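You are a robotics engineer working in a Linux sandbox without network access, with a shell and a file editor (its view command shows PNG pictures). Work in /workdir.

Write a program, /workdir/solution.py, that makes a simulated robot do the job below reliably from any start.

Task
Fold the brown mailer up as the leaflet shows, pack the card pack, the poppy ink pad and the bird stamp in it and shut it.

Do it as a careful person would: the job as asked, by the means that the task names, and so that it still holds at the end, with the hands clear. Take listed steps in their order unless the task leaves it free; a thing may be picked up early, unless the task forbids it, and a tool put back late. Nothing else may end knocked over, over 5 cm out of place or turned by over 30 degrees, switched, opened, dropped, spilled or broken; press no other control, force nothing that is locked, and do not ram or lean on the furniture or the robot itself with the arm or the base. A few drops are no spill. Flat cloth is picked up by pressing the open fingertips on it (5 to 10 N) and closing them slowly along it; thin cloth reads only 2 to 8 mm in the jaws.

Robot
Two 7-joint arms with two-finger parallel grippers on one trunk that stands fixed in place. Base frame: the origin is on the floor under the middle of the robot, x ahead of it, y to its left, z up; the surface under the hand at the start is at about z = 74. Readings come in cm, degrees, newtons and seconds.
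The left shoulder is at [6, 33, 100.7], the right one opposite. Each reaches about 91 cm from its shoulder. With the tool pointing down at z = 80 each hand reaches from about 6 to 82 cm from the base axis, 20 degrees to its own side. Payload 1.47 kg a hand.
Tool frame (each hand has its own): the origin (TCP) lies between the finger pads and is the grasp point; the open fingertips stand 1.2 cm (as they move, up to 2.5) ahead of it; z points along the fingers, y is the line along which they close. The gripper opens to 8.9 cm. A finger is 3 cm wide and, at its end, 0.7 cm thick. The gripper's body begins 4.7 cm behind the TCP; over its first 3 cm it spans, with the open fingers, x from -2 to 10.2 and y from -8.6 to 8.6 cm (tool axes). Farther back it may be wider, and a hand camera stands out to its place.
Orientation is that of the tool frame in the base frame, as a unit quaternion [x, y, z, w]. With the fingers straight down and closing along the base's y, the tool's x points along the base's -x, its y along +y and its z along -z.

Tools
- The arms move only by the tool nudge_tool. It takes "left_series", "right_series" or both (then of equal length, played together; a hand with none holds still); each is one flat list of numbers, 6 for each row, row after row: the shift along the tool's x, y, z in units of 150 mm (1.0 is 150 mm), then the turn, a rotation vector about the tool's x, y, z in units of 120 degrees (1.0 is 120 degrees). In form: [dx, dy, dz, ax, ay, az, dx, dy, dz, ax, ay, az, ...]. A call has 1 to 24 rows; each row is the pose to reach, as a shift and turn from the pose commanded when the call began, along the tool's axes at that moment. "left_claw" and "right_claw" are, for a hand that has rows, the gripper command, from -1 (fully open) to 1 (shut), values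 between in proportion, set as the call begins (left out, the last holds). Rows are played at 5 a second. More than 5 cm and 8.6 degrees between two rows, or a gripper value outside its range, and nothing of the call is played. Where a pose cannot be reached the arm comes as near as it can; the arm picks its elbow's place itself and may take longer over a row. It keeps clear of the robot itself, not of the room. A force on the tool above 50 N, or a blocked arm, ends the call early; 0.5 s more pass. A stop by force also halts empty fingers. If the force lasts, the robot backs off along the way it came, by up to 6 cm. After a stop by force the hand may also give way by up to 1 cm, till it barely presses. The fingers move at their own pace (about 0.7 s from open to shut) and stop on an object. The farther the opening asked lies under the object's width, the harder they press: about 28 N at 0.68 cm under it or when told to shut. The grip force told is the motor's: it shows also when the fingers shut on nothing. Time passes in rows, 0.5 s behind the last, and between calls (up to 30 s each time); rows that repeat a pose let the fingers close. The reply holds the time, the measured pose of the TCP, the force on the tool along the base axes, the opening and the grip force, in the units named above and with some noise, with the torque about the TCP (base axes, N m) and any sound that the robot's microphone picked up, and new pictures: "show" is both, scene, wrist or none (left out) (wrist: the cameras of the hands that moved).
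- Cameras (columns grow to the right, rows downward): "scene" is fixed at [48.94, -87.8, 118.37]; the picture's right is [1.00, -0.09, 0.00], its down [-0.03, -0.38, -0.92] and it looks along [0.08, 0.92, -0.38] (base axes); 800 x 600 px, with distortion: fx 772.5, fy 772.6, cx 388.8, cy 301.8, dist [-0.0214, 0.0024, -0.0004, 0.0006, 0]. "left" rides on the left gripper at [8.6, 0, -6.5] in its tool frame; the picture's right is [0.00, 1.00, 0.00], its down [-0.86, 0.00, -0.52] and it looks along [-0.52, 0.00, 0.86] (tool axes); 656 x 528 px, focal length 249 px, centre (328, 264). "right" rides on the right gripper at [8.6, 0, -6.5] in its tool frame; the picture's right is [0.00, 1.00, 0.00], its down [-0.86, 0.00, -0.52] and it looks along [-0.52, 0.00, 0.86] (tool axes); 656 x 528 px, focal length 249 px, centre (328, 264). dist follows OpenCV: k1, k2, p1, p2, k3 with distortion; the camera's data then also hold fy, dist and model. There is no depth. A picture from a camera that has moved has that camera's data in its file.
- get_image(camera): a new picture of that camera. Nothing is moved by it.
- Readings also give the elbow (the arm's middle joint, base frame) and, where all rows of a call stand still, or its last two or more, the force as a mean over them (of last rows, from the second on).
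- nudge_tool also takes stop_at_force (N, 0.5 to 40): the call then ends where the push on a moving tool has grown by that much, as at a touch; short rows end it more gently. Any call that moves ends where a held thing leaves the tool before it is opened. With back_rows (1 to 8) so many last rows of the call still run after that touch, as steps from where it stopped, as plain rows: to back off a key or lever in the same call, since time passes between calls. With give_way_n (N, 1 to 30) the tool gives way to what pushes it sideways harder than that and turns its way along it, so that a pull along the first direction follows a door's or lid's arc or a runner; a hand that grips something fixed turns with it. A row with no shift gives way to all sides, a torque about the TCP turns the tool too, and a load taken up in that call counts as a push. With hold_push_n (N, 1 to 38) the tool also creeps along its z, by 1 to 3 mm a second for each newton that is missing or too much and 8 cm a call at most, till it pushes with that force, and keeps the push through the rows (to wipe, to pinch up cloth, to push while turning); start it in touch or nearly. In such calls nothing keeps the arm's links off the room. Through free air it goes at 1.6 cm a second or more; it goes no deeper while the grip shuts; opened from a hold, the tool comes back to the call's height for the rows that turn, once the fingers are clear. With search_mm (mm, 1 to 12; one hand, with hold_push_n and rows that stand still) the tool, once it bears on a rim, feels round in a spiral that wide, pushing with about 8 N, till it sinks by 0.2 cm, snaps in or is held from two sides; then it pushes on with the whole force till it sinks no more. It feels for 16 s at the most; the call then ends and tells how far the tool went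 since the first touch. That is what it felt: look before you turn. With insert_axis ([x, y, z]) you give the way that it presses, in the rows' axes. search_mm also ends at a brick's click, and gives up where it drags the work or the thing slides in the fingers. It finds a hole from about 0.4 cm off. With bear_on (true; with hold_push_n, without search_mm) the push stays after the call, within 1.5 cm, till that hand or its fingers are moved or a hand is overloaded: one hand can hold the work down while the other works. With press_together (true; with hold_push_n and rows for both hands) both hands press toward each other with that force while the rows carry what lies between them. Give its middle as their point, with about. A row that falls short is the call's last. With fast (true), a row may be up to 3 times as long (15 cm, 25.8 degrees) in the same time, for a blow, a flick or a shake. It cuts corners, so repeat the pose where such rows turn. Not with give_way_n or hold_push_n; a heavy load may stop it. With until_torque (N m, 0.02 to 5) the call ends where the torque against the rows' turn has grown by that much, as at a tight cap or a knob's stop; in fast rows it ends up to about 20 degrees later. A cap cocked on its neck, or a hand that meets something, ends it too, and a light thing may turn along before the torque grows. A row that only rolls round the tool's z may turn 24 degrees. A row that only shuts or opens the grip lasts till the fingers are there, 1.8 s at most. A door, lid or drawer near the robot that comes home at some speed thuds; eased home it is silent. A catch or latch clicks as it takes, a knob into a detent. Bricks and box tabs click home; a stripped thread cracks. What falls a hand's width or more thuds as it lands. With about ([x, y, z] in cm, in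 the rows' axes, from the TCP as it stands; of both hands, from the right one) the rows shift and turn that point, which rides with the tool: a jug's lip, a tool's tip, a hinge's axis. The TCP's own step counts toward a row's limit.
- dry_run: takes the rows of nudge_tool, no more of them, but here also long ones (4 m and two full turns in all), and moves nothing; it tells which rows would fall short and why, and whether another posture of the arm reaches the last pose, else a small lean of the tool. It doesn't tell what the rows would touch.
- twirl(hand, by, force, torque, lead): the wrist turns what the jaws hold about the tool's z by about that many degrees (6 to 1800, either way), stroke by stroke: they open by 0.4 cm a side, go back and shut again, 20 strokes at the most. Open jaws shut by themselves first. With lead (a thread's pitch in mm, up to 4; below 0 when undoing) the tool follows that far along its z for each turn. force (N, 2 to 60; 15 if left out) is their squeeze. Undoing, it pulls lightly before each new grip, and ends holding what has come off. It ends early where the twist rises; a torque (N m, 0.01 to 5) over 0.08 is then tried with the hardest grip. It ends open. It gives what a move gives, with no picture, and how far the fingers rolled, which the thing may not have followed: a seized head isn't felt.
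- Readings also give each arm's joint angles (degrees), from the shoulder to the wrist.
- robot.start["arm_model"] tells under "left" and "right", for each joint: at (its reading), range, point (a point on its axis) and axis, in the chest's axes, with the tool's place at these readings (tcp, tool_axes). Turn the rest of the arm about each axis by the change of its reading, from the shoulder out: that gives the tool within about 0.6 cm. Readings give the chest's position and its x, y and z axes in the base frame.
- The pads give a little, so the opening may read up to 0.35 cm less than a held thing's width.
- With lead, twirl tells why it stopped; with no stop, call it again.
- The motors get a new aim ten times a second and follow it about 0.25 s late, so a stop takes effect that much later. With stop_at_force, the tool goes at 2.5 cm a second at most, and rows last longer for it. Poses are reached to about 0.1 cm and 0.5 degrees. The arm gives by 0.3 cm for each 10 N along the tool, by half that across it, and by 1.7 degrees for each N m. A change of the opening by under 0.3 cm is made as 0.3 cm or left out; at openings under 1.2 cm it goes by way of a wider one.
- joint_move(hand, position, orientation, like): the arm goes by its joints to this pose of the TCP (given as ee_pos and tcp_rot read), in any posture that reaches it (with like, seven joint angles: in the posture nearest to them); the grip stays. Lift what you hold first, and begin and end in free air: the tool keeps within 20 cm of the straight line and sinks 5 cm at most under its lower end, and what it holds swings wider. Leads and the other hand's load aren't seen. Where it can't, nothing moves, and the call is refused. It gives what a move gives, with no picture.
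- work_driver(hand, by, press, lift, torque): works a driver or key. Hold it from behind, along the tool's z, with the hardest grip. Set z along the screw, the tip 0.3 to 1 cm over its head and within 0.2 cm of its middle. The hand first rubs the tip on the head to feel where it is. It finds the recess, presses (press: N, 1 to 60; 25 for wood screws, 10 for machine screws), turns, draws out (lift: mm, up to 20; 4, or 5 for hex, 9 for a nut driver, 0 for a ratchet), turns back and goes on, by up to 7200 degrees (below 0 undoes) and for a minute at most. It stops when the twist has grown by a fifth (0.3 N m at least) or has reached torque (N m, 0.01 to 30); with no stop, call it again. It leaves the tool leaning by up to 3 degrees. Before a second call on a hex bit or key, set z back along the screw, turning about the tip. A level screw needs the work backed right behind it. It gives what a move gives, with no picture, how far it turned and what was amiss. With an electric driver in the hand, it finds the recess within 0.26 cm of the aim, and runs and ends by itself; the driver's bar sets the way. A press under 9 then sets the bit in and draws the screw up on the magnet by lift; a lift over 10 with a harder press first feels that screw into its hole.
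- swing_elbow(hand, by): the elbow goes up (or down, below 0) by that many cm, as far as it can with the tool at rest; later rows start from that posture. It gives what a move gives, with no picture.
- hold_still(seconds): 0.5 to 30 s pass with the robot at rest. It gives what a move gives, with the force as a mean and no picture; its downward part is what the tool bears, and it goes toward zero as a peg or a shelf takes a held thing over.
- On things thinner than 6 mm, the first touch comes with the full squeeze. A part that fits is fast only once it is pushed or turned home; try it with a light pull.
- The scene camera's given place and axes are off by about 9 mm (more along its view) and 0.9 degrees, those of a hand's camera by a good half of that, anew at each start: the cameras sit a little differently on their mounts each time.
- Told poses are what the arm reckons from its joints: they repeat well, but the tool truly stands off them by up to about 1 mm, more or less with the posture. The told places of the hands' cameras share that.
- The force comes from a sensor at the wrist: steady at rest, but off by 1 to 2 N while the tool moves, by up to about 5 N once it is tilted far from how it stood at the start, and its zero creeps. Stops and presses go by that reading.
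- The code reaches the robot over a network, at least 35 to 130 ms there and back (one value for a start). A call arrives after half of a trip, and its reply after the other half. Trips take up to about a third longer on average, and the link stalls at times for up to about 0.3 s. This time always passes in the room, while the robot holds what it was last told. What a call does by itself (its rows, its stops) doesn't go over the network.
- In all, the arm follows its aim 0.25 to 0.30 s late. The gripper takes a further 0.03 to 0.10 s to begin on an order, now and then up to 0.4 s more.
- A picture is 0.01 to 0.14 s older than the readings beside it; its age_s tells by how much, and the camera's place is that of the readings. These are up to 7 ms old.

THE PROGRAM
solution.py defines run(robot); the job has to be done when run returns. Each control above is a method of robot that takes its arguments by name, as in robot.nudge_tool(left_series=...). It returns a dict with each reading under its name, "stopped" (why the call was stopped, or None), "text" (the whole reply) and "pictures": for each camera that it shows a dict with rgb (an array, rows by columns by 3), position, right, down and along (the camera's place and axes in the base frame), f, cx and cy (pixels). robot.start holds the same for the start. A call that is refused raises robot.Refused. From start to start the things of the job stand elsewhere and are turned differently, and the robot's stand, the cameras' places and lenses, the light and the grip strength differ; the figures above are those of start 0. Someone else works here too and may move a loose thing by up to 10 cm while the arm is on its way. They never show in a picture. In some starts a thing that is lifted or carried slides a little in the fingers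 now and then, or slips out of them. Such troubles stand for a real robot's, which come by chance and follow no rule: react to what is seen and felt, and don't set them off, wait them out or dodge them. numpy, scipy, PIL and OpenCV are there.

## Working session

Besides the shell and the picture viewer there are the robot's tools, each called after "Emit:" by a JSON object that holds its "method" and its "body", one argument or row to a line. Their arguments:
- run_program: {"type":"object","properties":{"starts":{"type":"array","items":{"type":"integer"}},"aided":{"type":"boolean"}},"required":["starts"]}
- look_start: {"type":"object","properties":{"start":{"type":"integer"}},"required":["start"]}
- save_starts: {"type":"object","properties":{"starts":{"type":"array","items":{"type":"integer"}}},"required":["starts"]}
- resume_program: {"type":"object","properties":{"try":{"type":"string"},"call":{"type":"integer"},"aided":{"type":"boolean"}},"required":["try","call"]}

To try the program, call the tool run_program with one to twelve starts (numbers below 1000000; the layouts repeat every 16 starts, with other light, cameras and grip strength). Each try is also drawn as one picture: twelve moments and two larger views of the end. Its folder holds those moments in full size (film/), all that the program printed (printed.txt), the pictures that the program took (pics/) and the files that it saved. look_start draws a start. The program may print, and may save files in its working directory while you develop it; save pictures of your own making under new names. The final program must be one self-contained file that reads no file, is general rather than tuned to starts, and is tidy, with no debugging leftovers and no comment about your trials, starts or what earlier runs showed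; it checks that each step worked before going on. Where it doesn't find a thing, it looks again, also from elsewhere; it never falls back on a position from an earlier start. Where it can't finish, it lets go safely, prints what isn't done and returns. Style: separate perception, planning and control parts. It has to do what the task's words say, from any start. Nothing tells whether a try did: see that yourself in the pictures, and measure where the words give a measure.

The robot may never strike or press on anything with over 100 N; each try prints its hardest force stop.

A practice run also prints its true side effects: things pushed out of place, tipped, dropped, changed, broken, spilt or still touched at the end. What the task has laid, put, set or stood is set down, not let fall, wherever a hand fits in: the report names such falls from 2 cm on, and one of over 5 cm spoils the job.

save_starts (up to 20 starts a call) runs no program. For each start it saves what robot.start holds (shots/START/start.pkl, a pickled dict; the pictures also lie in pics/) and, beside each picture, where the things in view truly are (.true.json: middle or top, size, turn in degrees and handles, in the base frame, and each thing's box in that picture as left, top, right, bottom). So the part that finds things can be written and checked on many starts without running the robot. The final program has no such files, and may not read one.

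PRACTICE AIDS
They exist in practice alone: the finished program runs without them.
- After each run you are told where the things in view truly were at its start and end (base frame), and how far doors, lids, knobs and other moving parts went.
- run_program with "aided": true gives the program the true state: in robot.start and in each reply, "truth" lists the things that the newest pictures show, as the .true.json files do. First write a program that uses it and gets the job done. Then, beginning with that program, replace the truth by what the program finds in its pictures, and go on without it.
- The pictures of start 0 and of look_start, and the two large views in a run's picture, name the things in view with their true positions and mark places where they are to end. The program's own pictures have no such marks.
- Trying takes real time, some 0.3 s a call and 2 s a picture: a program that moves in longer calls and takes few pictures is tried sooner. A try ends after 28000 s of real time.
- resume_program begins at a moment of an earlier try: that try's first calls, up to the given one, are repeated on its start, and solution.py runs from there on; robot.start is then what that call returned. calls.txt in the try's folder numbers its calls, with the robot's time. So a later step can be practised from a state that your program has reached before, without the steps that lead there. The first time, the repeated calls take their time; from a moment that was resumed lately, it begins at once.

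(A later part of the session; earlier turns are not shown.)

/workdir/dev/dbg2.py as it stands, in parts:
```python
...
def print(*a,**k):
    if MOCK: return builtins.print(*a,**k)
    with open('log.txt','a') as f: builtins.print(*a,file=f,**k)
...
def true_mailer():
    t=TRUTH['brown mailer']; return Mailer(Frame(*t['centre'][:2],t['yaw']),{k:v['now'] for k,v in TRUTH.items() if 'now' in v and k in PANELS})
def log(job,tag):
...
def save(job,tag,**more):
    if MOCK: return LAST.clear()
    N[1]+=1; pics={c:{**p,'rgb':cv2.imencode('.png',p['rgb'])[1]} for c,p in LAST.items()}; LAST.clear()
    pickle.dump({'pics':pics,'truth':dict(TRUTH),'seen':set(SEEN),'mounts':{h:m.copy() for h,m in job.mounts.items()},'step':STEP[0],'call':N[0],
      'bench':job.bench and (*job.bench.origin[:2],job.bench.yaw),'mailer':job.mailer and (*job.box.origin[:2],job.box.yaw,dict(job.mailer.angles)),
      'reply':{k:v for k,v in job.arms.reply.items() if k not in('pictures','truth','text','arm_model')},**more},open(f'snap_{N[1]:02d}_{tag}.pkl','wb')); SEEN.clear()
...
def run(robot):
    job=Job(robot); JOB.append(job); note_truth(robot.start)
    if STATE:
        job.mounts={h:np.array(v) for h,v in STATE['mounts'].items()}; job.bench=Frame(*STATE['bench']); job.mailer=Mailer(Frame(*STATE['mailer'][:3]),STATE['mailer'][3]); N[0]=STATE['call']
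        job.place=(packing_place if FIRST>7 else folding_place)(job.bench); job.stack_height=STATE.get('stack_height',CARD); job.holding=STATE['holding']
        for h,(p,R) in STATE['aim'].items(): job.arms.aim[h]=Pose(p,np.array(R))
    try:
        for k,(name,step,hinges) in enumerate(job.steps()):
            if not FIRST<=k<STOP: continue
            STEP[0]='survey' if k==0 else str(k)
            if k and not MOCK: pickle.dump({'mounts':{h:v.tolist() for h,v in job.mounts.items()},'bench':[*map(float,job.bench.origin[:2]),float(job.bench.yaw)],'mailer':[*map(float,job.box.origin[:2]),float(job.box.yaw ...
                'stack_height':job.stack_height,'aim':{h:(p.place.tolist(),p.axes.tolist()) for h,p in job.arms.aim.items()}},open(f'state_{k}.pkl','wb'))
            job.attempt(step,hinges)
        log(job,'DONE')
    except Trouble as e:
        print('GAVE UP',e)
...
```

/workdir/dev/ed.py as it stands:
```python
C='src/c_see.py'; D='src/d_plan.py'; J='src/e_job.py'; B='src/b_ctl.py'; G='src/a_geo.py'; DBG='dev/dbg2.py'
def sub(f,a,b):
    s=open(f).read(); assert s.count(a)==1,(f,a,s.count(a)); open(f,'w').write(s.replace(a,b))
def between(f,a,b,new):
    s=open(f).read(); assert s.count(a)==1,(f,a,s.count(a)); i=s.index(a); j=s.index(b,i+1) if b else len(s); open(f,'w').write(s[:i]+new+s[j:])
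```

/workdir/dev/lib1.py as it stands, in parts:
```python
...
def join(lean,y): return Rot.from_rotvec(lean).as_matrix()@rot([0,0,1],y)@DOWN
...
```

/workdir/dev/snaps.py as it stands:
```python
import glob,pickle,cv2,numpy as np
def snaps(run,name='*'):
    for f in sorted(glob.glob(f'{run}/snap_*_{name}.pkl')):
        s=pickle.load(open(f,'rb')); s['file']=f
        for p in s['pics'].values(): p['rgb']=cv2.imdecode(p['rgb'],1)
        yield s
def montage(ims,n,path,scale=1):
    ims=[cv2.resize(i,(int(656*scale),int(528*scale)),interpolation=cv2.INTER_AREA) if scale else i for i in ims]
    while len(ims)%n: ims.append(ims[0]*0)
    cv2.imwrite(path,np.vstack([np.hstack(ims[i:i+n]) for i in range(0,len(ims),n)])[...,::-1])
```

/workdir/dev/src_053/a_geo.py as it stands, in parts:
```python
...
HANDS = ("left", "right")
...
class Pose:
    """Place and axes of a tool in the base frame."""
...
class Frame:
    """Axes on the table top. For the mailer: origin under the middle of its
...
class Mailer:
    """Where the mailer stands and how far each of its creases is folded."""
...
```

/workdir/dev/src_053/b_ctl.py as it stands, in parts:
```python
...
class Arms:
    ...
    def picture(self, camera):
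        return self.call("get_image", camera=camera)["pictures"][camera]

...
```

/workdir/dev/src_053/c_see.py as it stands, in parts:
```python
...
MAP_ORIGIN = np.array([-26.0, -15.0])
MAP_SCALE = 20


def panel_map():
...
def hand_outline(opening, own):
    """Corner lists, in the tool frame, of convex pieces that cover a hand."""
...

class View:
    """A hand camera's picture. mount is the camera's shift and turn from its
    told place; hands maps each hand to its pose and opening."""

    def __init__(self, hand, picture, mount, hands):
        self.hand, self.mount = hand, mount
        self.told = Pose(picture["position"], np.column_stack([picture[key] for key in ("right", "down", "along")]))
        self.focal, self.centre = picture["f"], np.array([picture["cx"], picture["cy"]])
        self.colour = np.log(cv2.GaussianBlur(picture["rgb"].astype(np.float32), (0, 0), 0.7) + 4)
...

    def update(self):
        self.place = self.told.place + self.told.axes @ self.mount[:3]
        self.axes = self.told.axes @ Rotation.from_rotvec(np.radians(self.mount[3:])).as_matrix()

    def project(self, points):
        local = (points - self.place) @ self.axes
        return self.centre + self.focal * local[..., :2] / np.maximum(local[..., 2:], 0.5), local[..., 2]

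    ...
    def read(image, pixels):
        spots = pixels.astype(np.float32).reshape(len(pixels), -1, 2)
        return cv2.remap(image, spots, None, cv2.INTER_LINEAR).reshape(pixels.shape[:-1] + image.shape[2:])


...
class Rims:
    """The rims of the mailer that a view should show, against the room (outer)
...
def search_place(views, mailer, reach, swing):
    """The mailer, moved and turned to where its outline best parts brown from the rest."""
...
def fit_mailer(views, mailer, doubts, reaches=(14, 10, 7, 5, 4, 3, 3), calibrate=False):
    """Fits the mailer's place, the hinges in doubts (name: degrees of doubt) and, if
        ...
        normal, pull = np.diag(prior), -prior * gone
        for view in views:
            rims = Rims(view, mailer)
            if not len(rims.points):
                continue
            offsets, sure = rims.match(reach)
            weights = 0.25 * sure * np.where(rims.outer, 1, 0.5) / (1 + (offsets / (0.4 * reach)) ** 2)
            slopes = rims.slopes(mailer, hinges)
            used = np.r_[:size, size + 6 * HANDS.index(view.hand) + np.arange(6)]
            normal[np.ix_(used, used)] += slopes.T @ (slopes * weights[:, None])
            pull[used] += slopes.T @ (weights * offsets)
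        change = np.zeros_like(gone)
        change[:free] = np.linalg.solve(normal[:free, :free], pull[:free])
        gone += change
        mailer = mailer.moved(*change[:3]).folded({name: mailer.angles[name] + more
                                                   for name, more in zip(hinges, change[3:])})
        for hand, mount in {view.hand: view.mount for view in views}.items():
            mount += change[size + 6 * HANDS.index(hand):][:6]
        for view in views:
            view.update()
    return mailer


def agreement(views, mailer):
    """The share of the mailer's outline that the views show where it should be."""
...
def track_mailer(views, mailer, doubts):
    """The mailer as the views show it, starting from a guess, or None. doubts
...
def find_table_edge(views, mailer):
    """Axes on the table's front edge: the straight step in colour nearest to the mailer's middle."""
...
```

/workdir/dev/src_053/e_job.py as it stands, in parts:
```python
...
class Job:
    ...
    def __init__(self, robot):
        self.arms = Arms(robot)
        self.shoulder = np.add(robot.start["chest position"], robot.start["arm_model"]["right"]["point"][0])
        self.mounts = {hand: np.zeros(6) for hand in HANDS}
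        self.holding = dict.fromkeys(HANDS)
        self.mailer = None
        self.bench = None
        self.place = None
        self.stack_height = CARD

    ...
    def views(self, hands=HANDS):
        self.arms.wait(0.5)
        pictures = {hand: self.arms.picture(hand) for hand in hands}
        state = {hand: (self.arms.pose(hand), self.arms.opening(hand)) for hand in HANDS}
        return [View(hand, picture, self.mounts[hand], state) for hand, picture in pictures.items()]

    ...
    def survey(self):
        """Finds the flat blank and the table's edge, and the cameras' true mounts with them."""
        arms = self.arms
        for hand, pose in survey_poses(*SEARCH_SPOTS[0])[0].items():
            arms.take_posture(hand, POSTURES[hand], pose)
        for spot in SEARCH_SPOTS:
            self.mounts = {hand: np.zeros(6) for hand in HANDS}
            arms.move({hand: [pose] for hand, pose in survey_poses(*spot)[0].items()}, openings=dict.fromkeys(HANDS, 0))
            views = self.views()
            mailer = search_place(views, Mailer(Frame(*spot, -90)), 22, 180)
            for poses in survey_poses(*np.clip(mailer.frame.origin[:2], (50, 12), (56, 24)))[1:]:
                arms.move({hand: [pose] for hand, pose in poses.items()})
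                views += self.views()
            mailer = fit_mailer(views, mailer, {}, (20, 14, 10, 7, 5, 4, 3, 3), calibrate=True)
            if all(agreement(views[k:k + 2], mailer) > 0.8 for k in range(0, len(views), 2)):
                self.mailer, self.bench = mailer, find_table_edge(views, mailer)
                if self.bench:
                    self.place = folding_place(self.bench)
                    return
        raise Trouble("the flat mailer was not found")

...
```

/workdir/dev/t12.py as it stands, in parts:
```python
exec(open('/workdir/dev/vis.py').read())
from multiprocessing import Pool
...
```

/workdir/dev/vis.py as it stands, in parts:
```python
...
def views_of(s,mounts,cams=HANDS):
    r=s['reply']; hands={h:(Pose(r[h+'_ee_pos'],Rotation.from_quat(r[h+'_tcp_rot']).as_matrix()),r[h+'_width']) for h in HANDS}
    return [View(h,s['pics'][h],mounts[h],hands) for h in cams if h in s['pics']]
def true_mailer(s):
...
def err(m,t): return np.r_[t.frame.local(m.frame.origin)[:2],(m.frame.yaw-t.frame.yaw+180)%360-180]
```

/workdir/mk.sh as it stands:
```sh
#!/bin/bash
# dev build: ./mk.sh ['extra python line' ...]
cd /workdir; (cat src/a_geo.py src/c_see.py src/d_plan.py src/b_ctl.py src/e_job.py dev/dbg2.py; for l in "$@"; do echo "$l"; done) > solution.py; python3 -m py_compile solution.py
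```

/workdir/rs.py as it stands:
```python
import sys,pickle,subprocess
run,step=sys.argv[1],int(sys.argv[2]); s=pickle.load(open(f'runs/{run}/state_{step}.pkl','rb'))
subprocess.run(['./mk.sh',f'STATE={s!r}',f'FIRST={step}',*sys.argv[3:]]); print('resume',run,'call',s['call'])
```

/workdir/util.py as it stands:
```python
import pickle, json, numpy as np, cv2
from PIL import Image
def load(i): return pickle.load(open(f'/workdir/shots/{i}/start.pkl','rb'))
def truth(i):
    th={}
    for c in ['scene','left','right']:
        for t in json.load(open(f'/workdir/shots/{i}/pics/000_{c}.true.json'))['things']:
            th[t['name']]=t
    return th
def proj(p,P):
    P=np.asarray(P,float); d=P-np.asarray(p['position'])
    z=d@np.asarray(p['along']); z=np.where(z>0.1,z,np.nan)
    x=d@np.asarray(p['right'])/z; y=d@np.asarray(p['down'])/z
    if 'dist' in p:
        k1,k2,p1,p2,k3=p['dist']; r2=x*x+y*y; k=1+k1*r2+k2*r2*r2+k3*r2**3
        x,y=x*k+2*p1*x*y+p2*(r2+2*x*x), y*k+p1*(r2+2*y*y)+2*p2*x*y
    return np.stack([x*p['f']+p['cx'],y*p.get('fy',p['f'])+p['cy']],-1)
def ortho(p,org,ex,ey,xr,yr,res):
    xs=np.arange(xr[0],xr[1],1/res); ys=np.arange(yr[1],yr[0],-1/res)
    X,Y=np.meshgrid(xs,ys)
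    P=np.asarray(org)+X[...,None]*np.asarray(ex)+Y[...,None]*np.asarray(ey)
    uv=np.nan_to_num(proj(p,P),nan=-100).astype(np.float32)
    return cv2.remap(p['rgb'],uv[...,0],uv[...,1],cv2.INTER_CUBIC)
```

```bash
cd /workdir && python3 - <<'EOF'
exec(open('dev/ed.py').read())
between(C,'class View:','    def update(self):','''def colour_cast(warmth):
    """How much warmer than they are a camera shows these spots of brown card and grey table."""
    def share(level):
        return np.maximum(1 - np.abs(warmth - level) / 0.1, 0).mean()

    return max(np.arange(-0.8, 0.8, 0.01), key=lambda cast: share(CARD_WARMTH + cast) * share(TABLE_WARMTH + cast))


class Camera:
    """What is learnt of a hand's camera: its shift and turn from its told place (mount), and its colour cast."""

    def __init__(self, hand):
        self.hand = hand
        self.mount = np.zeros(6)
        self.cast = None


class View:
    """A hand camera's picture. hands maps each hand to its pose and opening."""

    def __init__(self, camera, picture, hands):
        self.camera = camera
        self.told = Pose(picture["position"], np.column_stack([picture[key] for key in ("right", "down", "along")]))
        self.focal, self.centre = picture["f"], np.array([picture["cx"], picture["cy"]])
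        self.colour = np.log(cv2.GaussianBlur(picture["rgb"].astype(np.float32), (0, 0), 0.7) + 4)
        self.light = self.colour[..., :2].mean(axis=2)
        self.update()
        hidden = np.zeros(self.light.shape, np.uint8)
        for hand, (pose, opening) in hands.items():
            for piece in hand_outline(opening, own=hand == camera.hand):
                pixels, depth = self.project(piece @ pose.axes.T + pose.place)
                if depth.max() > 0:
                    cv2.fillConvexPoly(hidden, cv2.convexHull(pixels.astype(np.int32)), 1)
        self.clear = 1 - cv2.dilate(hidden, np.ones((13, 13), np.uint8)).astype(np.float32)
        warmth = self.colour[..., 0] - self.colour[..., 2]
        if camera.cast is None:
            camera.cast = float(colour_cast(warmth[self.clear > 0.5][::23]))
        self.brown = np.clip(0.5 + (warmth - camera.cast - (CARD_WARMTH + TABLE_WARMTH) / 2) / 0.5, 0, 1)

''')
sub(C,'''        self.place = self.told.place + self.told.axes @ self.mount[:3]
        self.axes = self.told.axes @ Rotation.from_rotvec(np.radians(self.mount[3:])).as_matrix()
''','''        self.place = self.told.place + self.told.axes @ self.camera.mount[:3]
        self.axes = self.told.axes @ Rotation.from_rotvec(np.radians(self.camera.mount[3:])).as_matrix()
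''')
sub(C,'MAP_SCALE = 20\n','MAP_SCALE = 20\nCARD_WARMTH, TABLE_WARMTH = 0.7, 0.1  # log of red over blue\n')
sub(C,'HANDS.index(view.hand)','HANDS.index(view.camera.hand)')
sub(C,'''        for hand, mount in {view.hand: view.mount for view in views}.items():
            mount += change[size + 6 * HANDS.index(hand):][:6]
''','''        for camera in {view.camera for view in views}:
            camera.mount += change[size + 6 * HANDS.index(camera.hand):][:6]
''')
sub(J,'''        self.mounts = {hand: np.zeros(6) for hand in HANDS}
        self.holding''','''        self.cameras = {}
        self.holding''')
sub(J,'[View(hand, picture, self.mounts[hand], state) for','[View(self.cameras[hand], picture, state) for')
sub(J,'''            self.mounts = {hand: np.zeros(6) for hand in HANDS}
''','''            self.cameras = {hand: Camera(hand) for hand in HANDS}
''')
sub(J,"and the cameras' true mounts with them.","and learns the cameras' mounts and casts from them.")
s=open(DBG).read()
s=s.replace("'mounts':{h:m.copy() for h,m in job.mounts.items()}","'mounts':{h:c.mount.copy() for h,c in job.cameras.items()},'casts':{h:c.cast for h,c in job.cameras.items()}")
s=s.replace("job.mounts={h:np.array(v) for h,v in STATE['mounts'].items()};","job.cameras={h:Camera(h) for h in HANDS}; [c.__dict__.update(mount=np.array(STATE['mounts'][h]),cast=STATE.get('casts',{}).get(h,0.)) for h,c in job.cameras.items()];")
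s=s.replace("'mounts':{h:v.tolist() for h,v in job.mounts.items()}","'mounts':{h:c.mount.tolist() for h,c in job.cameras.items()},'casts':{h:c.cast for h,c in job.cameras.items()}")
open(DBG,'w').write(s)
sub('dev/vis.py',"return [View(h,s['pics'][h],mounts[h],hands) for h in cams if h in s['pics']]","""return [View(mounts[h] if isinstance(mounts[h],Camera) else camera_of(s,h,mounts[h]),s['pics'][h],hands) for h in cams if h in s['pics']]
CASTS={}
def camera_of(s,h,mount):
    run=os.path.dirname(s['file']); c=Camera(h); c.mount=mount
    if run not in CASTS:
        first=next(snaps(run,'survey'),None); CASTS[run]={v.camera.hand:v.camera.cast for v in views_of(first,{k:Camera(k) for k in HANDS})} if first else s.get('casts',dict.fromkeys(HANDS,0.))
    c.cast=CASTS[run][h]; return c""")
EOF
grep -n "mounts\|\.mount\|\.hand\b" src/*.py dev/dbg2.py dev/mock2.py rs.py | cut -c1-170
cat > dev/t13.py <<'EOF'
exec(open('/workdir/dev/vis.py').read())
from multiprocessing import Pool
def one(run):
    S=[s for s,_ in zip(snaps(run,'survey'),range(4))]
    if len(S)<4: return run+' none'
    cams={h:Camera(h) for h in HANDS}; V=[]
    t=time.process_time()
    for s in S: V+=views_of(s,cams)
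    T=true_mailer(S[0])
    m=search_place(V[:2],Mailer(Frame(54,15,-90)),22,180)
    m=fit_mailer(V,m,{},(20,14,10,7,5,4,3,3),calibrate=True)
    ag=[agreement(V[k:k+2],m) for k in range(0,8,2)]
    b=find_table_edge(V,m); card={}
    for v in V[:2]:
        r=Rims(v,m); card[v.camera.hand]=np.median(v.read(v.colour[...,0]-v.colour[...,2],v.project(r.points[r.outer]-r.across[r.outer])[0]))
    return f"{run[5:]:12} cast {cams['left'].cast:5.2f} {cams['right'].cast:5.2f} res {card['left']-.7-cams['left'].cast:5.2f} {card['right']-.7-cams['right'].cast:5.2f} e{err(m,T).round(2)} a{np.round(ag,2)} edge {b and (round(b.origin[0],1),round(b.yaw,1))} {time.process_time()-t:.1f}s"
with Pool(2) as p: print('\n'.join(p.map(one,sorted(sum((glob.glob(a) for a in sys.argv[1:]),[])))))
EOF
python3 dev/t13.py 'runs/05[23]_start*' 'runs/048_start*'
```

```text
src/a_geo.py:108:        pose = self.hand(hand, spot, lean, spin, opening)
src/c_see.py:72:        self.hand = hand
src/c_see.py:73:        self.mount = np.zeros(6)
src/c_see.py:89:            for piece in hand_outline(opening, own=hand == camera.hand):
src/c_see.py:100:        self.place = self.told.place + self.told.axes @ self.camera.mount[:3]
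src/c_see.py:101:        self.axes = self.told.axes @ Rotation.from_rotvec(np.radians(self.camera.mount[3:])).as_matrix()
src/c_see.py:219:    asked, the cameras' mounts to the rims in the views."""
src/c_see.py:234:            used = np.r_[:size, size + 6 * HANDS.index(view.camera.hand) + np.arange(6)]
src/c_see.py:243:            camera.mount += change[size + 6 * HANDS.index(camera.hand):][:6]
src/d_plan.py:28:    return [{hand: spot.hand(hand, (side * tip[0], *tip[1:]), (side * lean[0], lean[1]), spin)
src/d_plan.py:34:    return box.hand(hand, (SIDE[hand] * 23, along, 14), (SIDE[hand] * 45, 0), 90)
src/d_plan.py:40:    return [{hand: spot.hand(hand, (side * across, along, height), (side * lean, 0), spin) for hand, side in SIDE.items()}
src/d_plan.py:85:    return box.hand("right", (across, 19.5, height), (70, -3), 90)
src/d_plan.py:90:    return [box.hand("right", (26, 12, 16), (55, 5), 90), behind_lid_pose(box, angle, 22), behind_lid_pose(box, angle)]
src/d_plan.py:106:    return box.hand("right", (across, HALF_DEPTH + radius * cos(angle) + gap * sin(angle),
src/d_plan.py:113:    broad, _, fingers = box.hand("right", (0, 0, 0), lean, spin).axes.T @ box.axes
src/d_plan.py:117:    pose = box.hand("right", spot + CARD / 2 * outside - 1.5 * broad, lean, spin)
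src/d_plan.py:122:    return [box.hand("right", (28, -2, 20), (20, 0), 130), box.hand("right", (16, -15, 14), (5, -25), 180)]
src/d_plan.py:126:    return box.hand(hand, (SIDE[hand] * across, along, height), (SIDE[hand] * 35, 0), 90)
src/d_plan.py:136:        return box.hand(hand, (SIDE[hand] * across, end * along, 2.8), (SIDE[hand] * 60, 0), 90 - 10 * end)
src/d_plan.py:145:    return box.hand(hand, (SIDE[hand] * 22, 8, 9), (SIDE[hand] * 55, 0), 80)
src/d_plan.py:150:    return box.hand("left", (across, -0.1, height))
src/d_plan.py:157:        self.box, self.hand, self.side = box, hand, SIDE[hand]
src/d_plan.py:160:        return self.box.hand(self.hand, (self.side * across, -0.5, height), (self.side * lean, -3), spin, opening)
src/d_plan.py:214:        return [self.astride(10), self.box.hand(self.hand, (self.side * 16, -2, 16), (self.side * 15, 0), 30)]
src/d_plan.py:218:    return [Frame(x, y, -90).hand("right", (0, 0, 20), (0, -25), 180) for x, y in ((49, -25), (60, -24), (42, -16), (46, -42))]
src/d_plan.py:272:    return [box.hand("right", spot) for spot in ((10, -2, 11.5), (20, -2, 16))]
src/d_plan.py:278:    pose = box.hand("right", (6, HALF_DEPTH, hinge + 4), (65, 0), 270)
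src/d_plan.py:284:    return [box.hand("right", (22, -2, 24), (30, 0), 130), box.hand("right", (22, 4, 30), (60, 0), 250)]
src/d_plan.py:293:    broad, thick, _ = np.abs(box.vector(*back) @ box.hand(hand, (0, 0, 0), lean, spin).axes)
src/d_plan.py:295:    return box.hand(hand, spot, lean, spin).pushing(-box.vector(*back) * force)
src/d_plan.py:300:    return box.hand("right", (10.65, -1, 7.42 + height), (18, 0), 270, 5)
src/d_plan.py:304:    return [box.hand("right", (21, -2, 16), (30, 0), 180), box.hand("right", (16, -1, 13), (22, 0), 270),
src/d_plan.py:325:        return self.box.hand("left", (0, *(spot - opening / 2 * np.array([cos(lean), -sin(lean)]))), (0, lean), 270, opening)
src/e_job.py:108:        """Finds the flat blank and the table's edge, and learns the cameras' mounts and casts from them."""
src/e_job.py:306:        arms.go("left", box.hand("left", (-16, -2, 18), (-20, 0), 70))
src/e_job.py:308:        arms.go("left", box.hand("left", (-14, -1, 14), (-10, -6)), ear_hold_pose(box, 10, -10.2),
src/e_job.py:503:        arms.go("right", arms.aim["right"].backed(7), box.hand("right", (24, 2, 22), (55, 0), 100))
src/e_job.py:512:        arms.go(hand, box.hand(hand, (side * 24, 6, 17), (side * 58, 5), 90), start.backed(5), start, opening=0)
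src/e_job.py:516:        arms.go(hand, box.hand(hand, (side * 22, 0, 16), (side * 55, 0), 90))
src/e_job.py:552:        arms.go("left", box.hand("left", (-18, -2, 27), (-10, 0), 200), opening=Lid.OPENING)
src/e_job.py:561:        arms.go("left", lid.shut().raised(10), box.hand("left", (-18, -2, 20), (-20, 0), 200), watch_pose(box, "left", 10))
dev/dbg2.py:49:    pickle.dump({'pics':pics,'truth':dict(TRUTH),'seen':set(SEEN),'mounts':{h:c.mount.copy() for h,c in job.cameras.items()},'casts':{h:c.cast for h,c in j
dev/dbg2.py:96:        job.cameras={h:Camera(h) for h in HANDS}; [c.__dict__.update(mount=np.array(STATE['mounts'][h]),cast=STATE.get('casts',{}).get(h,0.)) for h,c in jo
dev/dbg2.py:103:            if k and not MOCK: pickle.dump({'mounts':{h:c.mount.tolist() for h,c in job.cameras.items()},'casts':{h:c.cast for h,c in job.cameras.items()}
048_start0   cast  0.04  0.06 res  0.00  0.00 e[-0.1  -0.07 -0.07] a[1.   0.99 0.97 0.99] edge (np.float64(39.2), np.float64(-90.5)) 1.4s
048_start1   cast -0.08  0.02 res  0.01 -0.00 e[ 0.01 -0.01  0.3 ] a[0.99 0.99 0.99 0.99] edge (np.float64(44.3), np.float64(-90.0)) 1.3s
048_start13  cast  0.04  0.06 res  0.01  0.01 e[ 0.01  0.04 -0.13] a[0.99 1.   1.   0.99] edge (np.float64(39.3), np.float64(-90.0)) 1.4s
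048_start15  cast -0.05  0.02 res -0.00 -0.01 e[-0.02  0.09 -0.33] a[1.   0.99 0.99 0.99] edge (np.float64(39.4), np.float64(-90.0)) 1.4s
048_start7   cast  0.03 -0.01 res  0.01  0.01 e[ 0.17  0.11 -0.55] a[0.99 0.99 0.99 0.98] edge (np.float64(39.5), np.float64(-90.0)) 1.6s
048_start9   cast  0.02  0.03 res -0.01  0.00 e[ 0.03 -0.09  0.01] a[0.99 0.99 0.99 0.98] edge (np.float64(39.2), np.float64(-90.0)) 1.4s
052_start0   cast  0.04  0.06 res  0.00  0.00 e[-0.1  -0.07 -0.  ] a[0.99 0.99 0.98 0.99] edge (np.float64(39.2), np.float64(-90.5)) 1.3s
052_start10  cast -0.07 -0.30 res -0.01 -0.00 e[-0.   -0.02 -0.26] a[1.   0.99 0.99 0.98] edge (np.float64(39.2), np.float64(-90.0)) 1.4s
052_start11  cast -0.09 -0.10 res  0.00 -0.01 e[ 0.03 -0.21  0.32] a[1.   1.   0.99 0.98] edge (np.float64(39.1), np.float64(-90.0)) 1.4s
052_start12  cast -0.08  0.02 res  0.01  0.01 e[ 0.13 -0.01 -0.53] a[1.   0.99 0.99 0.99] edge (np.float64(39.4), np.float64(-90.0)) 1.4s
052_start13  cast  0.04  0.06 res  0.01  0.01 e[-0.01  0.06 -0.13] a[0.99 1.   1.   0.99] edge (np.float64(39.4), np.float64(-90.0)) 1.5s
052_start2   cast  0.01 -0.01 res  0.01  0.01 e[0.02 0.   0.34] a[0.99 0.99 0.99 0.99] edge (np.float64(39.3), np.float64(-90.0)) 1.4s
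052_start3   cast -0.05 -0.06 res -0.00 -0.00 e[-0.07 -0.05  0.29] a[1.   0.99 1.   0.98] edge (np.float64(39.3), np.float64(-90.0)) 1.4s
052_start4   cast  0.12  0.00 res  0.00 -0.00 e[ 0.13 -0.1  -0.65] a[1.   0.99 0.99 0.98] edge (np.float64(39.3), np.float64(-90.5)) 1.2s
053_start17  cast  0.12  0.04 res -0.01  0.00 e[-0.01 -0.12  0.11] a[1.   0.99 0.99 0.99] edge (np.float64(44.2), np.float64(-90.0)) 1.3s
053_start21  cast  0.01 -0.01 res  0.01 -0.01 e[-0.08 -0.09  0.09] a[0.99 0.99 1.   0.98] edge (np.float64(39.2), np.float64(-90.0)) 1.1s
053_start22  cast  0.00  0.03 res  0.01  0.01 e[ 0.04  0.   -0.07] a[1.   0.99 0.99 0.99] edge (np.float64(44.2), np.float64(-90.0)) 1.1s
053_start23  cast -0.05 -0.05 res -0.01 -0.00 e[ 0.03  0.06 -0.31] a[0.99 0.99 0.99 0.98] edge (np.float64(39.4), np.float64(-90.0)) 1.1s
053_start24  cast -0.01  0.00 res -0.01  0.00 e[-0.08 -0.04  0.27] a[1.   0.99 0.99 0.98] edge (np.float64(39.2), np.float64(-90.0)) 1.2s
053_start25  cast  0.00  0.04 res  0.00  0.00 e[ 0.08 -0.1  -0.03] a[1.   0.99 0.99 0.99] edge (np.float64(39.2), np.float64(-90.0)) 1.2s
053_start30  cast -0.11 -0.01 res  0.01  0.01 e[-0.05 -0.05 -0.16] a[1.   1.   1.   0.99] edge (np.float64(39.1), np.float64(-90.5)) 1.2s
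053_start31  cast -0.37 -0.09 res -0.00  0.01 e[ 0.08  0.11 -0.2 ] a[1.   0.99 0.99 0.98] edge (np.float64(39.3), np.float64(-90.0)) 1.2s
053_start42  cast -0.20 -0.15 res  0.00  0.01 e[ 0.14  0.05 -0.36] a[1.   0.99 0.99 0.98] edge (np.float64(39.3), np.float64(-90.0)) 1.3s
```

```bash
cd /workdir && cat > dev/t14.py <<'EOF'
exec(open('/workdir/dev/vis.py').read())
from multiprocessing import Pool
def one(run):
    o=[]; worst=(0,0); n=0
    for s in snaps(run,'look'):
        V=views_of(s,s['mounts']); m=Mailer(Frame(*s['mailer'][:3]),s['mailer'][3]); f=track_mailer(V,m,s['doubts']); n+=1
        if not f: o.append(f"{s['file'][-11:-9]}:s{s['step']} LOST true-a {agreement(V,true_mailer(s)):.2f}"); continue
        a=agreement(V,f); e=err(f,true_mailer(s))
        if a<.85 or np.abs(e[:2]).max()>.45: o.append(f"{s['file'][-11:-9]}:s{s['step']} a{a:.2f} e{e.round(1)}")
    return run[5:].ljust(12)+f' n{n} '+' | '.join(o)
with Pool(2) as p: print('\n'.join(p.map(one,sorted(sum((glob.glob(a) for a in sys.argv[1:]),[])),1)))
EOF
time python3 dev/t14.py 'runs/05[23]_start*'
```

```text
052_start0   n29 07:s1 a0.83 e[-0.2 -0.2 -0.3] | 16:s4 a0.98 e[-0.1 -0.5 -0.5]
052_start10  n26 08:s1 a0.80 e[ 0.1  0.  -0.3] | 39:s10 LOST true-a 0.00 | 40:s10 LOST true-a 0.00 | 49:s10 LOST true-a 0.00 | 50:s10 LOST true-a 0.00
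052_start11  n30 17:s4 a0.98 e[-0.1 -0.5 -0.5]
052_start12  n31 41:s13 a0.83 e[ 0.1 -0.1  0.3]
052_start13  n34 47:s14 LOST true-a 0.00 | 48:s14 LOST true-a 0.00
052_start2   n30 15:s3 a0.82 e[ 0.2 -0.4  1.5] | 37:s11 a0.96 e[-0.1 -0.5 -0.1] | 38:s12 a0.94 e[-0.1 -0.5  0.3]
052_start3   n31 17:s4 a0.85 e[-0.1 -0.  -0. ] | 38:s10 LOST true-a 0.00 | 39:s10 LOST true-a 0.00 | 47:s13 a0.90 e[-0.1 -0.5  0.2]
052_start4   n30 38:s13 a0.95 e[ 0.2 -0.5 -0.3]
053_start17  n29 09:s1 a0.81 e[-0.   0.   0.3]
053_start21  n30 
053_start22  n30 08:s1 a0.82 e[-0.  0.  0.]
053_start23  n30 
053_start24  n30 08:s1 a0.82 e[-0.  -0.   0.3] | 09:s1 a0.81 e[-0.  -0.2  0.1] | 10:s1 a0.80 e[-0.1 -0.1  0.4]
053_start25  n29 
053_start30  n29 
053_start31  n0 
053_start42  n35 08:s1 a0.79 e[0.1 0.1 0.6] | 13:s1 LOST true-a 0.00 | 14:s1 LOST true-a 0.00 | 17:s1 a0.82 e[ 0.1 -0.   0.5] | 19:s1 a0.83 e[-0.1  0.   0.6] | 44:s11 a0.96 e[ 0.  -0.6  0.1] | 45:s12 a0.90 e[ 0.  -0.5 -0.2]
real	0m55.426s
user	1m47.363s
sys	0m0.473s
```

```bash
cd /workdir && awk 'length>120{print FILENAME":"FNR": "length": "$0}' src/*.py; python3 -m pyflakes --version 2>&1 | head -1; cat sm.sh; cat dev/stat.py | head -40; cat rs.py
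```

```text
src/a_geo.py:154: 121:         "outer wall": ("floor", HALF_LENGTH, [(HALF_LENGTH, -6.25), (17.14, -6.25), (17.14, 6.25), (HALF_LENGTH, 6.25)]),
src/c_see.py:135: 121:         points, along, outward = (np.einsum("nij,nj->ni", own, column) for column in (RIM_PLACE, RIM_ALONG, RIM_OUTWARD))
src/d_plan.py:40: 122:     return [{hand: spot.hand(hand, (side * across, along, height), (side * lean, 0), spin) for hand, side in SIDE.items()}
src/d_plan.py:41: 121:             for across, along, height, lean, spin in ((22, -2, 25, 35, 90), (21, -6, 23, 30, 130), (24, -1, 19, 42, 90))]
src/d_plan.py:186: 123:         return [self.behind(25, 12.5, 1.5, 58, 90), self.behind(40, 12.3, 1.5, 54, 80), self.behind(55, 11.5, 1.4, 46, 60),
src/d_plan.py:218: 127:     return [Frame(x, y, -90).hand("right", (0, 0, 20), (0, -25), 180) for x, y in ((49, -25), (60, -24), (42, -16), (46, -42))]
src/d_plan.py:291: 122:     lean_out, lean_back, spin = blend(angle, (0, 60, 110, 160), ((66, 12, 80), (68, 5, 86), (68, -8, 96), (62, -28, 112)))
src/d_plan.py:325: 125:         return self.box.hand("left", (0, *(spot - opening / 2 * np.array([cos(lean), -sin(lean)]))), (0, lean), 270, opening)
src/d_plan.py:331: 121:         rear = start + radial * (offset @ radial - np.sqrt(self.OPENING ** 2 - offset @ offset + (offset @ radial) ** 2))
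src/e_job.py:52: 126:                 *[(f"fold the {hand} ears", partial(self.fold_ears, hand), walls + ears(hand)) for hand in ("right", "left")],
src/e_job.py:58: 128:                 *[(f"fold the {hand} wing", partial(self.fold_wing, hand), [f"{hand} lid wing"]) for hand in ("right", "left")],
src/e_job.py:251: 126:         arms.go("left", floor_hold_pose(box, CARD), floor_hold_pose(box, 4), box.touch("left", (-10, -2, 7), (-15, 0), 70, 6))
src/e_job.py:275: 122:         arms.go("right", *[front_wall_pose(box, angle) for angle in (*np.linspace(0, 56, 12), *np.linspace(63, 142, 11))])
src/e_job.py:561: 123:         arms.go("left", lid.shut().raised(10), box.hand("left", (-18, -2, 20), (-20, 0), 200), watch_pose(box, "left", 10))
python3.13: No module named pyflakes
#!/bin/bash
# summary of a run: ./sm.sh 051
for d in /workdir/runs/$1_start*; do echo "== ${d##*/}"; grep -A8 Traceback $d/printed.txt | tail -5; grep -E 'TROUBLE|GAVE|DONE|LOST' $d/log.txt | cut -c1-${2:-170} | head -${3:-6}; done
import re,sys,glob,collections
# python3 dev/stat.py 052 : margins seen in the logs
for d in sorted(glob.glob(f'runs/{sys.argv[1]}_start*')):
    L=open(d+'/log.txt').read().split('\n'); A=[(float(m[4]),m[0]) for l in L for m in re.findall(r'^(\d+):look\d+ e\((\S+),(\S+),(\S+)\) a(\S+)',l)]
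    E=[(max(abs(float(m[1])),abs(float(m[2]))),m[0]) for l in L for m in re.findall(r'^(\d+):look\d+ e\((\S+),(\S+),(\S+)\) a(\S+)',l)]
    st={}; o=[]
    for l in L:
        st.update({k:int(v) for k,v in re.findall(r' (\w+)=(-?\d+)(?= |$)',l)})
        t=l.split(' ')[0]
        if t=='2:held': o.append('F%d'%st['F'])
        if t=='5:screwed': o.append('scr(F%d,B%d)'%(st['F'],st['B']))
        if t.endswith('creased'): h='r' if t[0]=='5' else 'l'; o.append('cr(%d,%d)'%(st[h+'t'],st.get(h+'i',0)))
        if t.endswith('palm'): o.append('p%d'%l.count('click'))
        if t=='14:pressed': o.append('lid%d'%st['lid'])
    n=sum(l.startswith('1:look') for l in L)
    print(d[5:],'amin',min(A,default=0),'emax',max(E,default=0),'drags',n-5,*o)
import sys,pickle,subprocess
run,step=sys.argv[1],int(sys.argv[2]); s=pickle.load(open(f'runs/{run}/state_{step}.pkl','rb'))
subprocess.run(['./mk.sh',f'STATE={s!r}',f'FIRST={step}',*sys.argv[3:]]); print('resume',run,'call',s['call'])
```

```bash
cd /workdir; tail -30 runs/053_start21/log.txt | cut -c1-230; cat runs/053_start21/printed.txt | tail
```

```text
10:find33 e(0.3,0.3,-1) #251 t397 | stamp=(56.9,-19.4,75.3,21,0) <row 3 (right hand): force on tool changed by as much as >
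10:find34 e(0.1,0.3,-0) #254 t400 | 
10:look35 e(-0.1,-0.1,0) a1.00  #259 t405 | stamp=(56.9,-19.2,75.3,21,0)
10:carried #261 t413 |r[-0.2 0.3 10.4] F[0 0 -0] w4.22 | stamp=(50.4,15.0,85.2,-180,1)
10:carried #262 t414 |r[-0.2 0.3 4.7] F[0 0 0] w4.22 | stamp=(50.4,15.1,79.5,-180,1)
11:look36 e(-0.2,-0.1,0) a1.00  #270 t424 | stamp=(50.4,15.1,78.4,-180,0) <row 6 (right hand): force on tool changed by as much as >
11:look37 e(-0.3,-0.2,-0) a1.00  #289 t464 |l[-4.6 -6.1 3.7] F[-0 -0 4] w0.3 | F=89 tk=66 pack=(49.9,15.0,75.1,180,0) pad=(50.2,15.1,76.7,180,0) stamp=(50.4,15.1,78.4,180,0)
12:look38 e(-0.3,-0.2,0) a1.00  #297 t484 |l[-4.6 -6.2 3.7] F[-1 -0 5] w0.3 | B=88 rw=93 lid=-1 pack=(50.0,15.1,75.1,-180,0) stamp=(50.4,15.2,78.4,-180,0)
13:look39 e(-0.2,-0.0,-0) a0.99  #302 t490 | c=(49.7,15.2,-90,0) pack=(49.9,15.3,75.1,-180,0)
13:look40 e(-0.1,-0.1,0) a0.91 lw-4 #315 t516 |r[4.5 -6.1 3.7] F[-1 -0 5] w0.27 | lw=96 c=(49.6,14.9,-90,0) pack=(49.8,15.0,75.1,-179,0) pad=(50.1,14.9,76.7,-179,0) stamp=(50.3,15.0,78.4,-179,0)
14:look41 e(-0.2,-0.1,1) a0.91  #320 t522 | 
14:steer #325 t537 |l[-0.1 2.7 18.0] F[1 1 -0] w8.89 |r[10.6 -1.0 7.2] F[1 -3 11] w5.09 | 
14:steer #326 t539 |l[-0.1 0.6 18.1] F[1 2 1] w8.89 |r[10.6 -1.0 7.2] F[1 -3 11] w5.09 | B=90 lid=8
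14:steer #327 t540 |l[-0.2 -1.3 17.9] F[0 3 2] w8.89 |r[10.6 -1.1 7.2] F[1 -3 11] w5.09 | lid=19 c=(49.6,14.8,-89,0)
14:steer #328 t541 |l[-0.2 -3.1 17.2] F[1 2 2] w8.89 |r[10.6 -1.1 7.2] F[1 -3 11] w5.09 | lid=32
14:steer #329 t543 |l[-0.1 -2.4 16.6] F[2 2 1] w6.99 |r[10.6 -1.0 7.2] F[1 -2 11] w5.09 | lid=34
14:steer #330 t544 |l[-0.2 -2.1 14.3] F[0 1 3] w7.03 |r[10.6 -1.0 7.2] F[1 -2 11] w5.09 | lid=37 tk=75
14:steer #331 t546 |l[-0.2 -2.2 12.5] F[-1 -0 2] w7.03 |r[10.6 -1.0 7.2] F[1 -2 11] w5.09 | lid=42 tk=94
14:steer #332 t547 |l[-0.2 -2.2 10.9] F[-1 -1 3] w7.07 |r[10.6 -1.0 7.3] F[1 -2 11] w5.09 | lid=47 tk=106
14:steer #333 t548 |l[-0.1 -1.9 10.0] F[0 -2 2] w7.07 |r[10.6 -1.0 7.2] F[1 -2 11] w5.09 | lid=50 tk=113
14:steer #334 t549 |l[-0.1 -1.6 9.7] F[-0 -2 4] w7.11 |r[10.6 -1.0 7.3] F[1 -2 11] w5.09 | lid=52
14:steer #335 t550 |l[-0.1 -1.5 9.4] F[0 -3 5] w7.14 |r[10.6 -1.0 7.3] F[1 -2 11] w5.09 | lid=54 tk=115
14:steer #336 t551 |l[-0.1 -1.8 9.3] F[1 4 2] w7.14 |r[10.6 -1.0 7.2] F[1 -2 11] w5.09 | lid=58 tk=110
14:steer #338 t554 |l[-0.1 -2.2 9.1] F[0 2 3] w7.07 |r[10.7 -1.0 7.2] F[3 -4 12] w5.13 | lid=64 tk=106 pack=(49.6,15.0,75.1,-179,0) stamp=(50.2,15.0,78.4,-178,0) <row 1 (left hand): held thing left tool; commanded p>
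14:steer #339 t554 |l[-0.0 -2.5 9.0] F[-0 3 3] w7.07 |r[10.7 -1.0 7.2] F[3 -4 12] w5.13 | lid=69 tk=104
14:steer #340 t555 |l[-0.1 -2.8 8.7] F[0 1 4] w7.03 |r[10.7 -1.0 7.2] F[3 -4 12] w5.13 | lid=76 tk=101
14:steer #341 t556 |l[-0.0 -2.9 8.5] F[1 2 4] w7.03 |r[10.7 -1.0 7.2] F[3 -4 12] w5.13 | lid=82 tk=97
14:pressed #342 t557 |l[-0.0 -2.6 7.6] F[-0 3 7] w7.11 |r[10.7 -1.0 7.2] F[3 -4 12] w5.13 | lid=91 tk=88
14:look42 e(-0.2,0.1,0) a0.96 lt-8 lid-4 #354 t603 |  <row 3 (right hand): held thing left tool; commanded >
14:DONE #354 t603 | 
```

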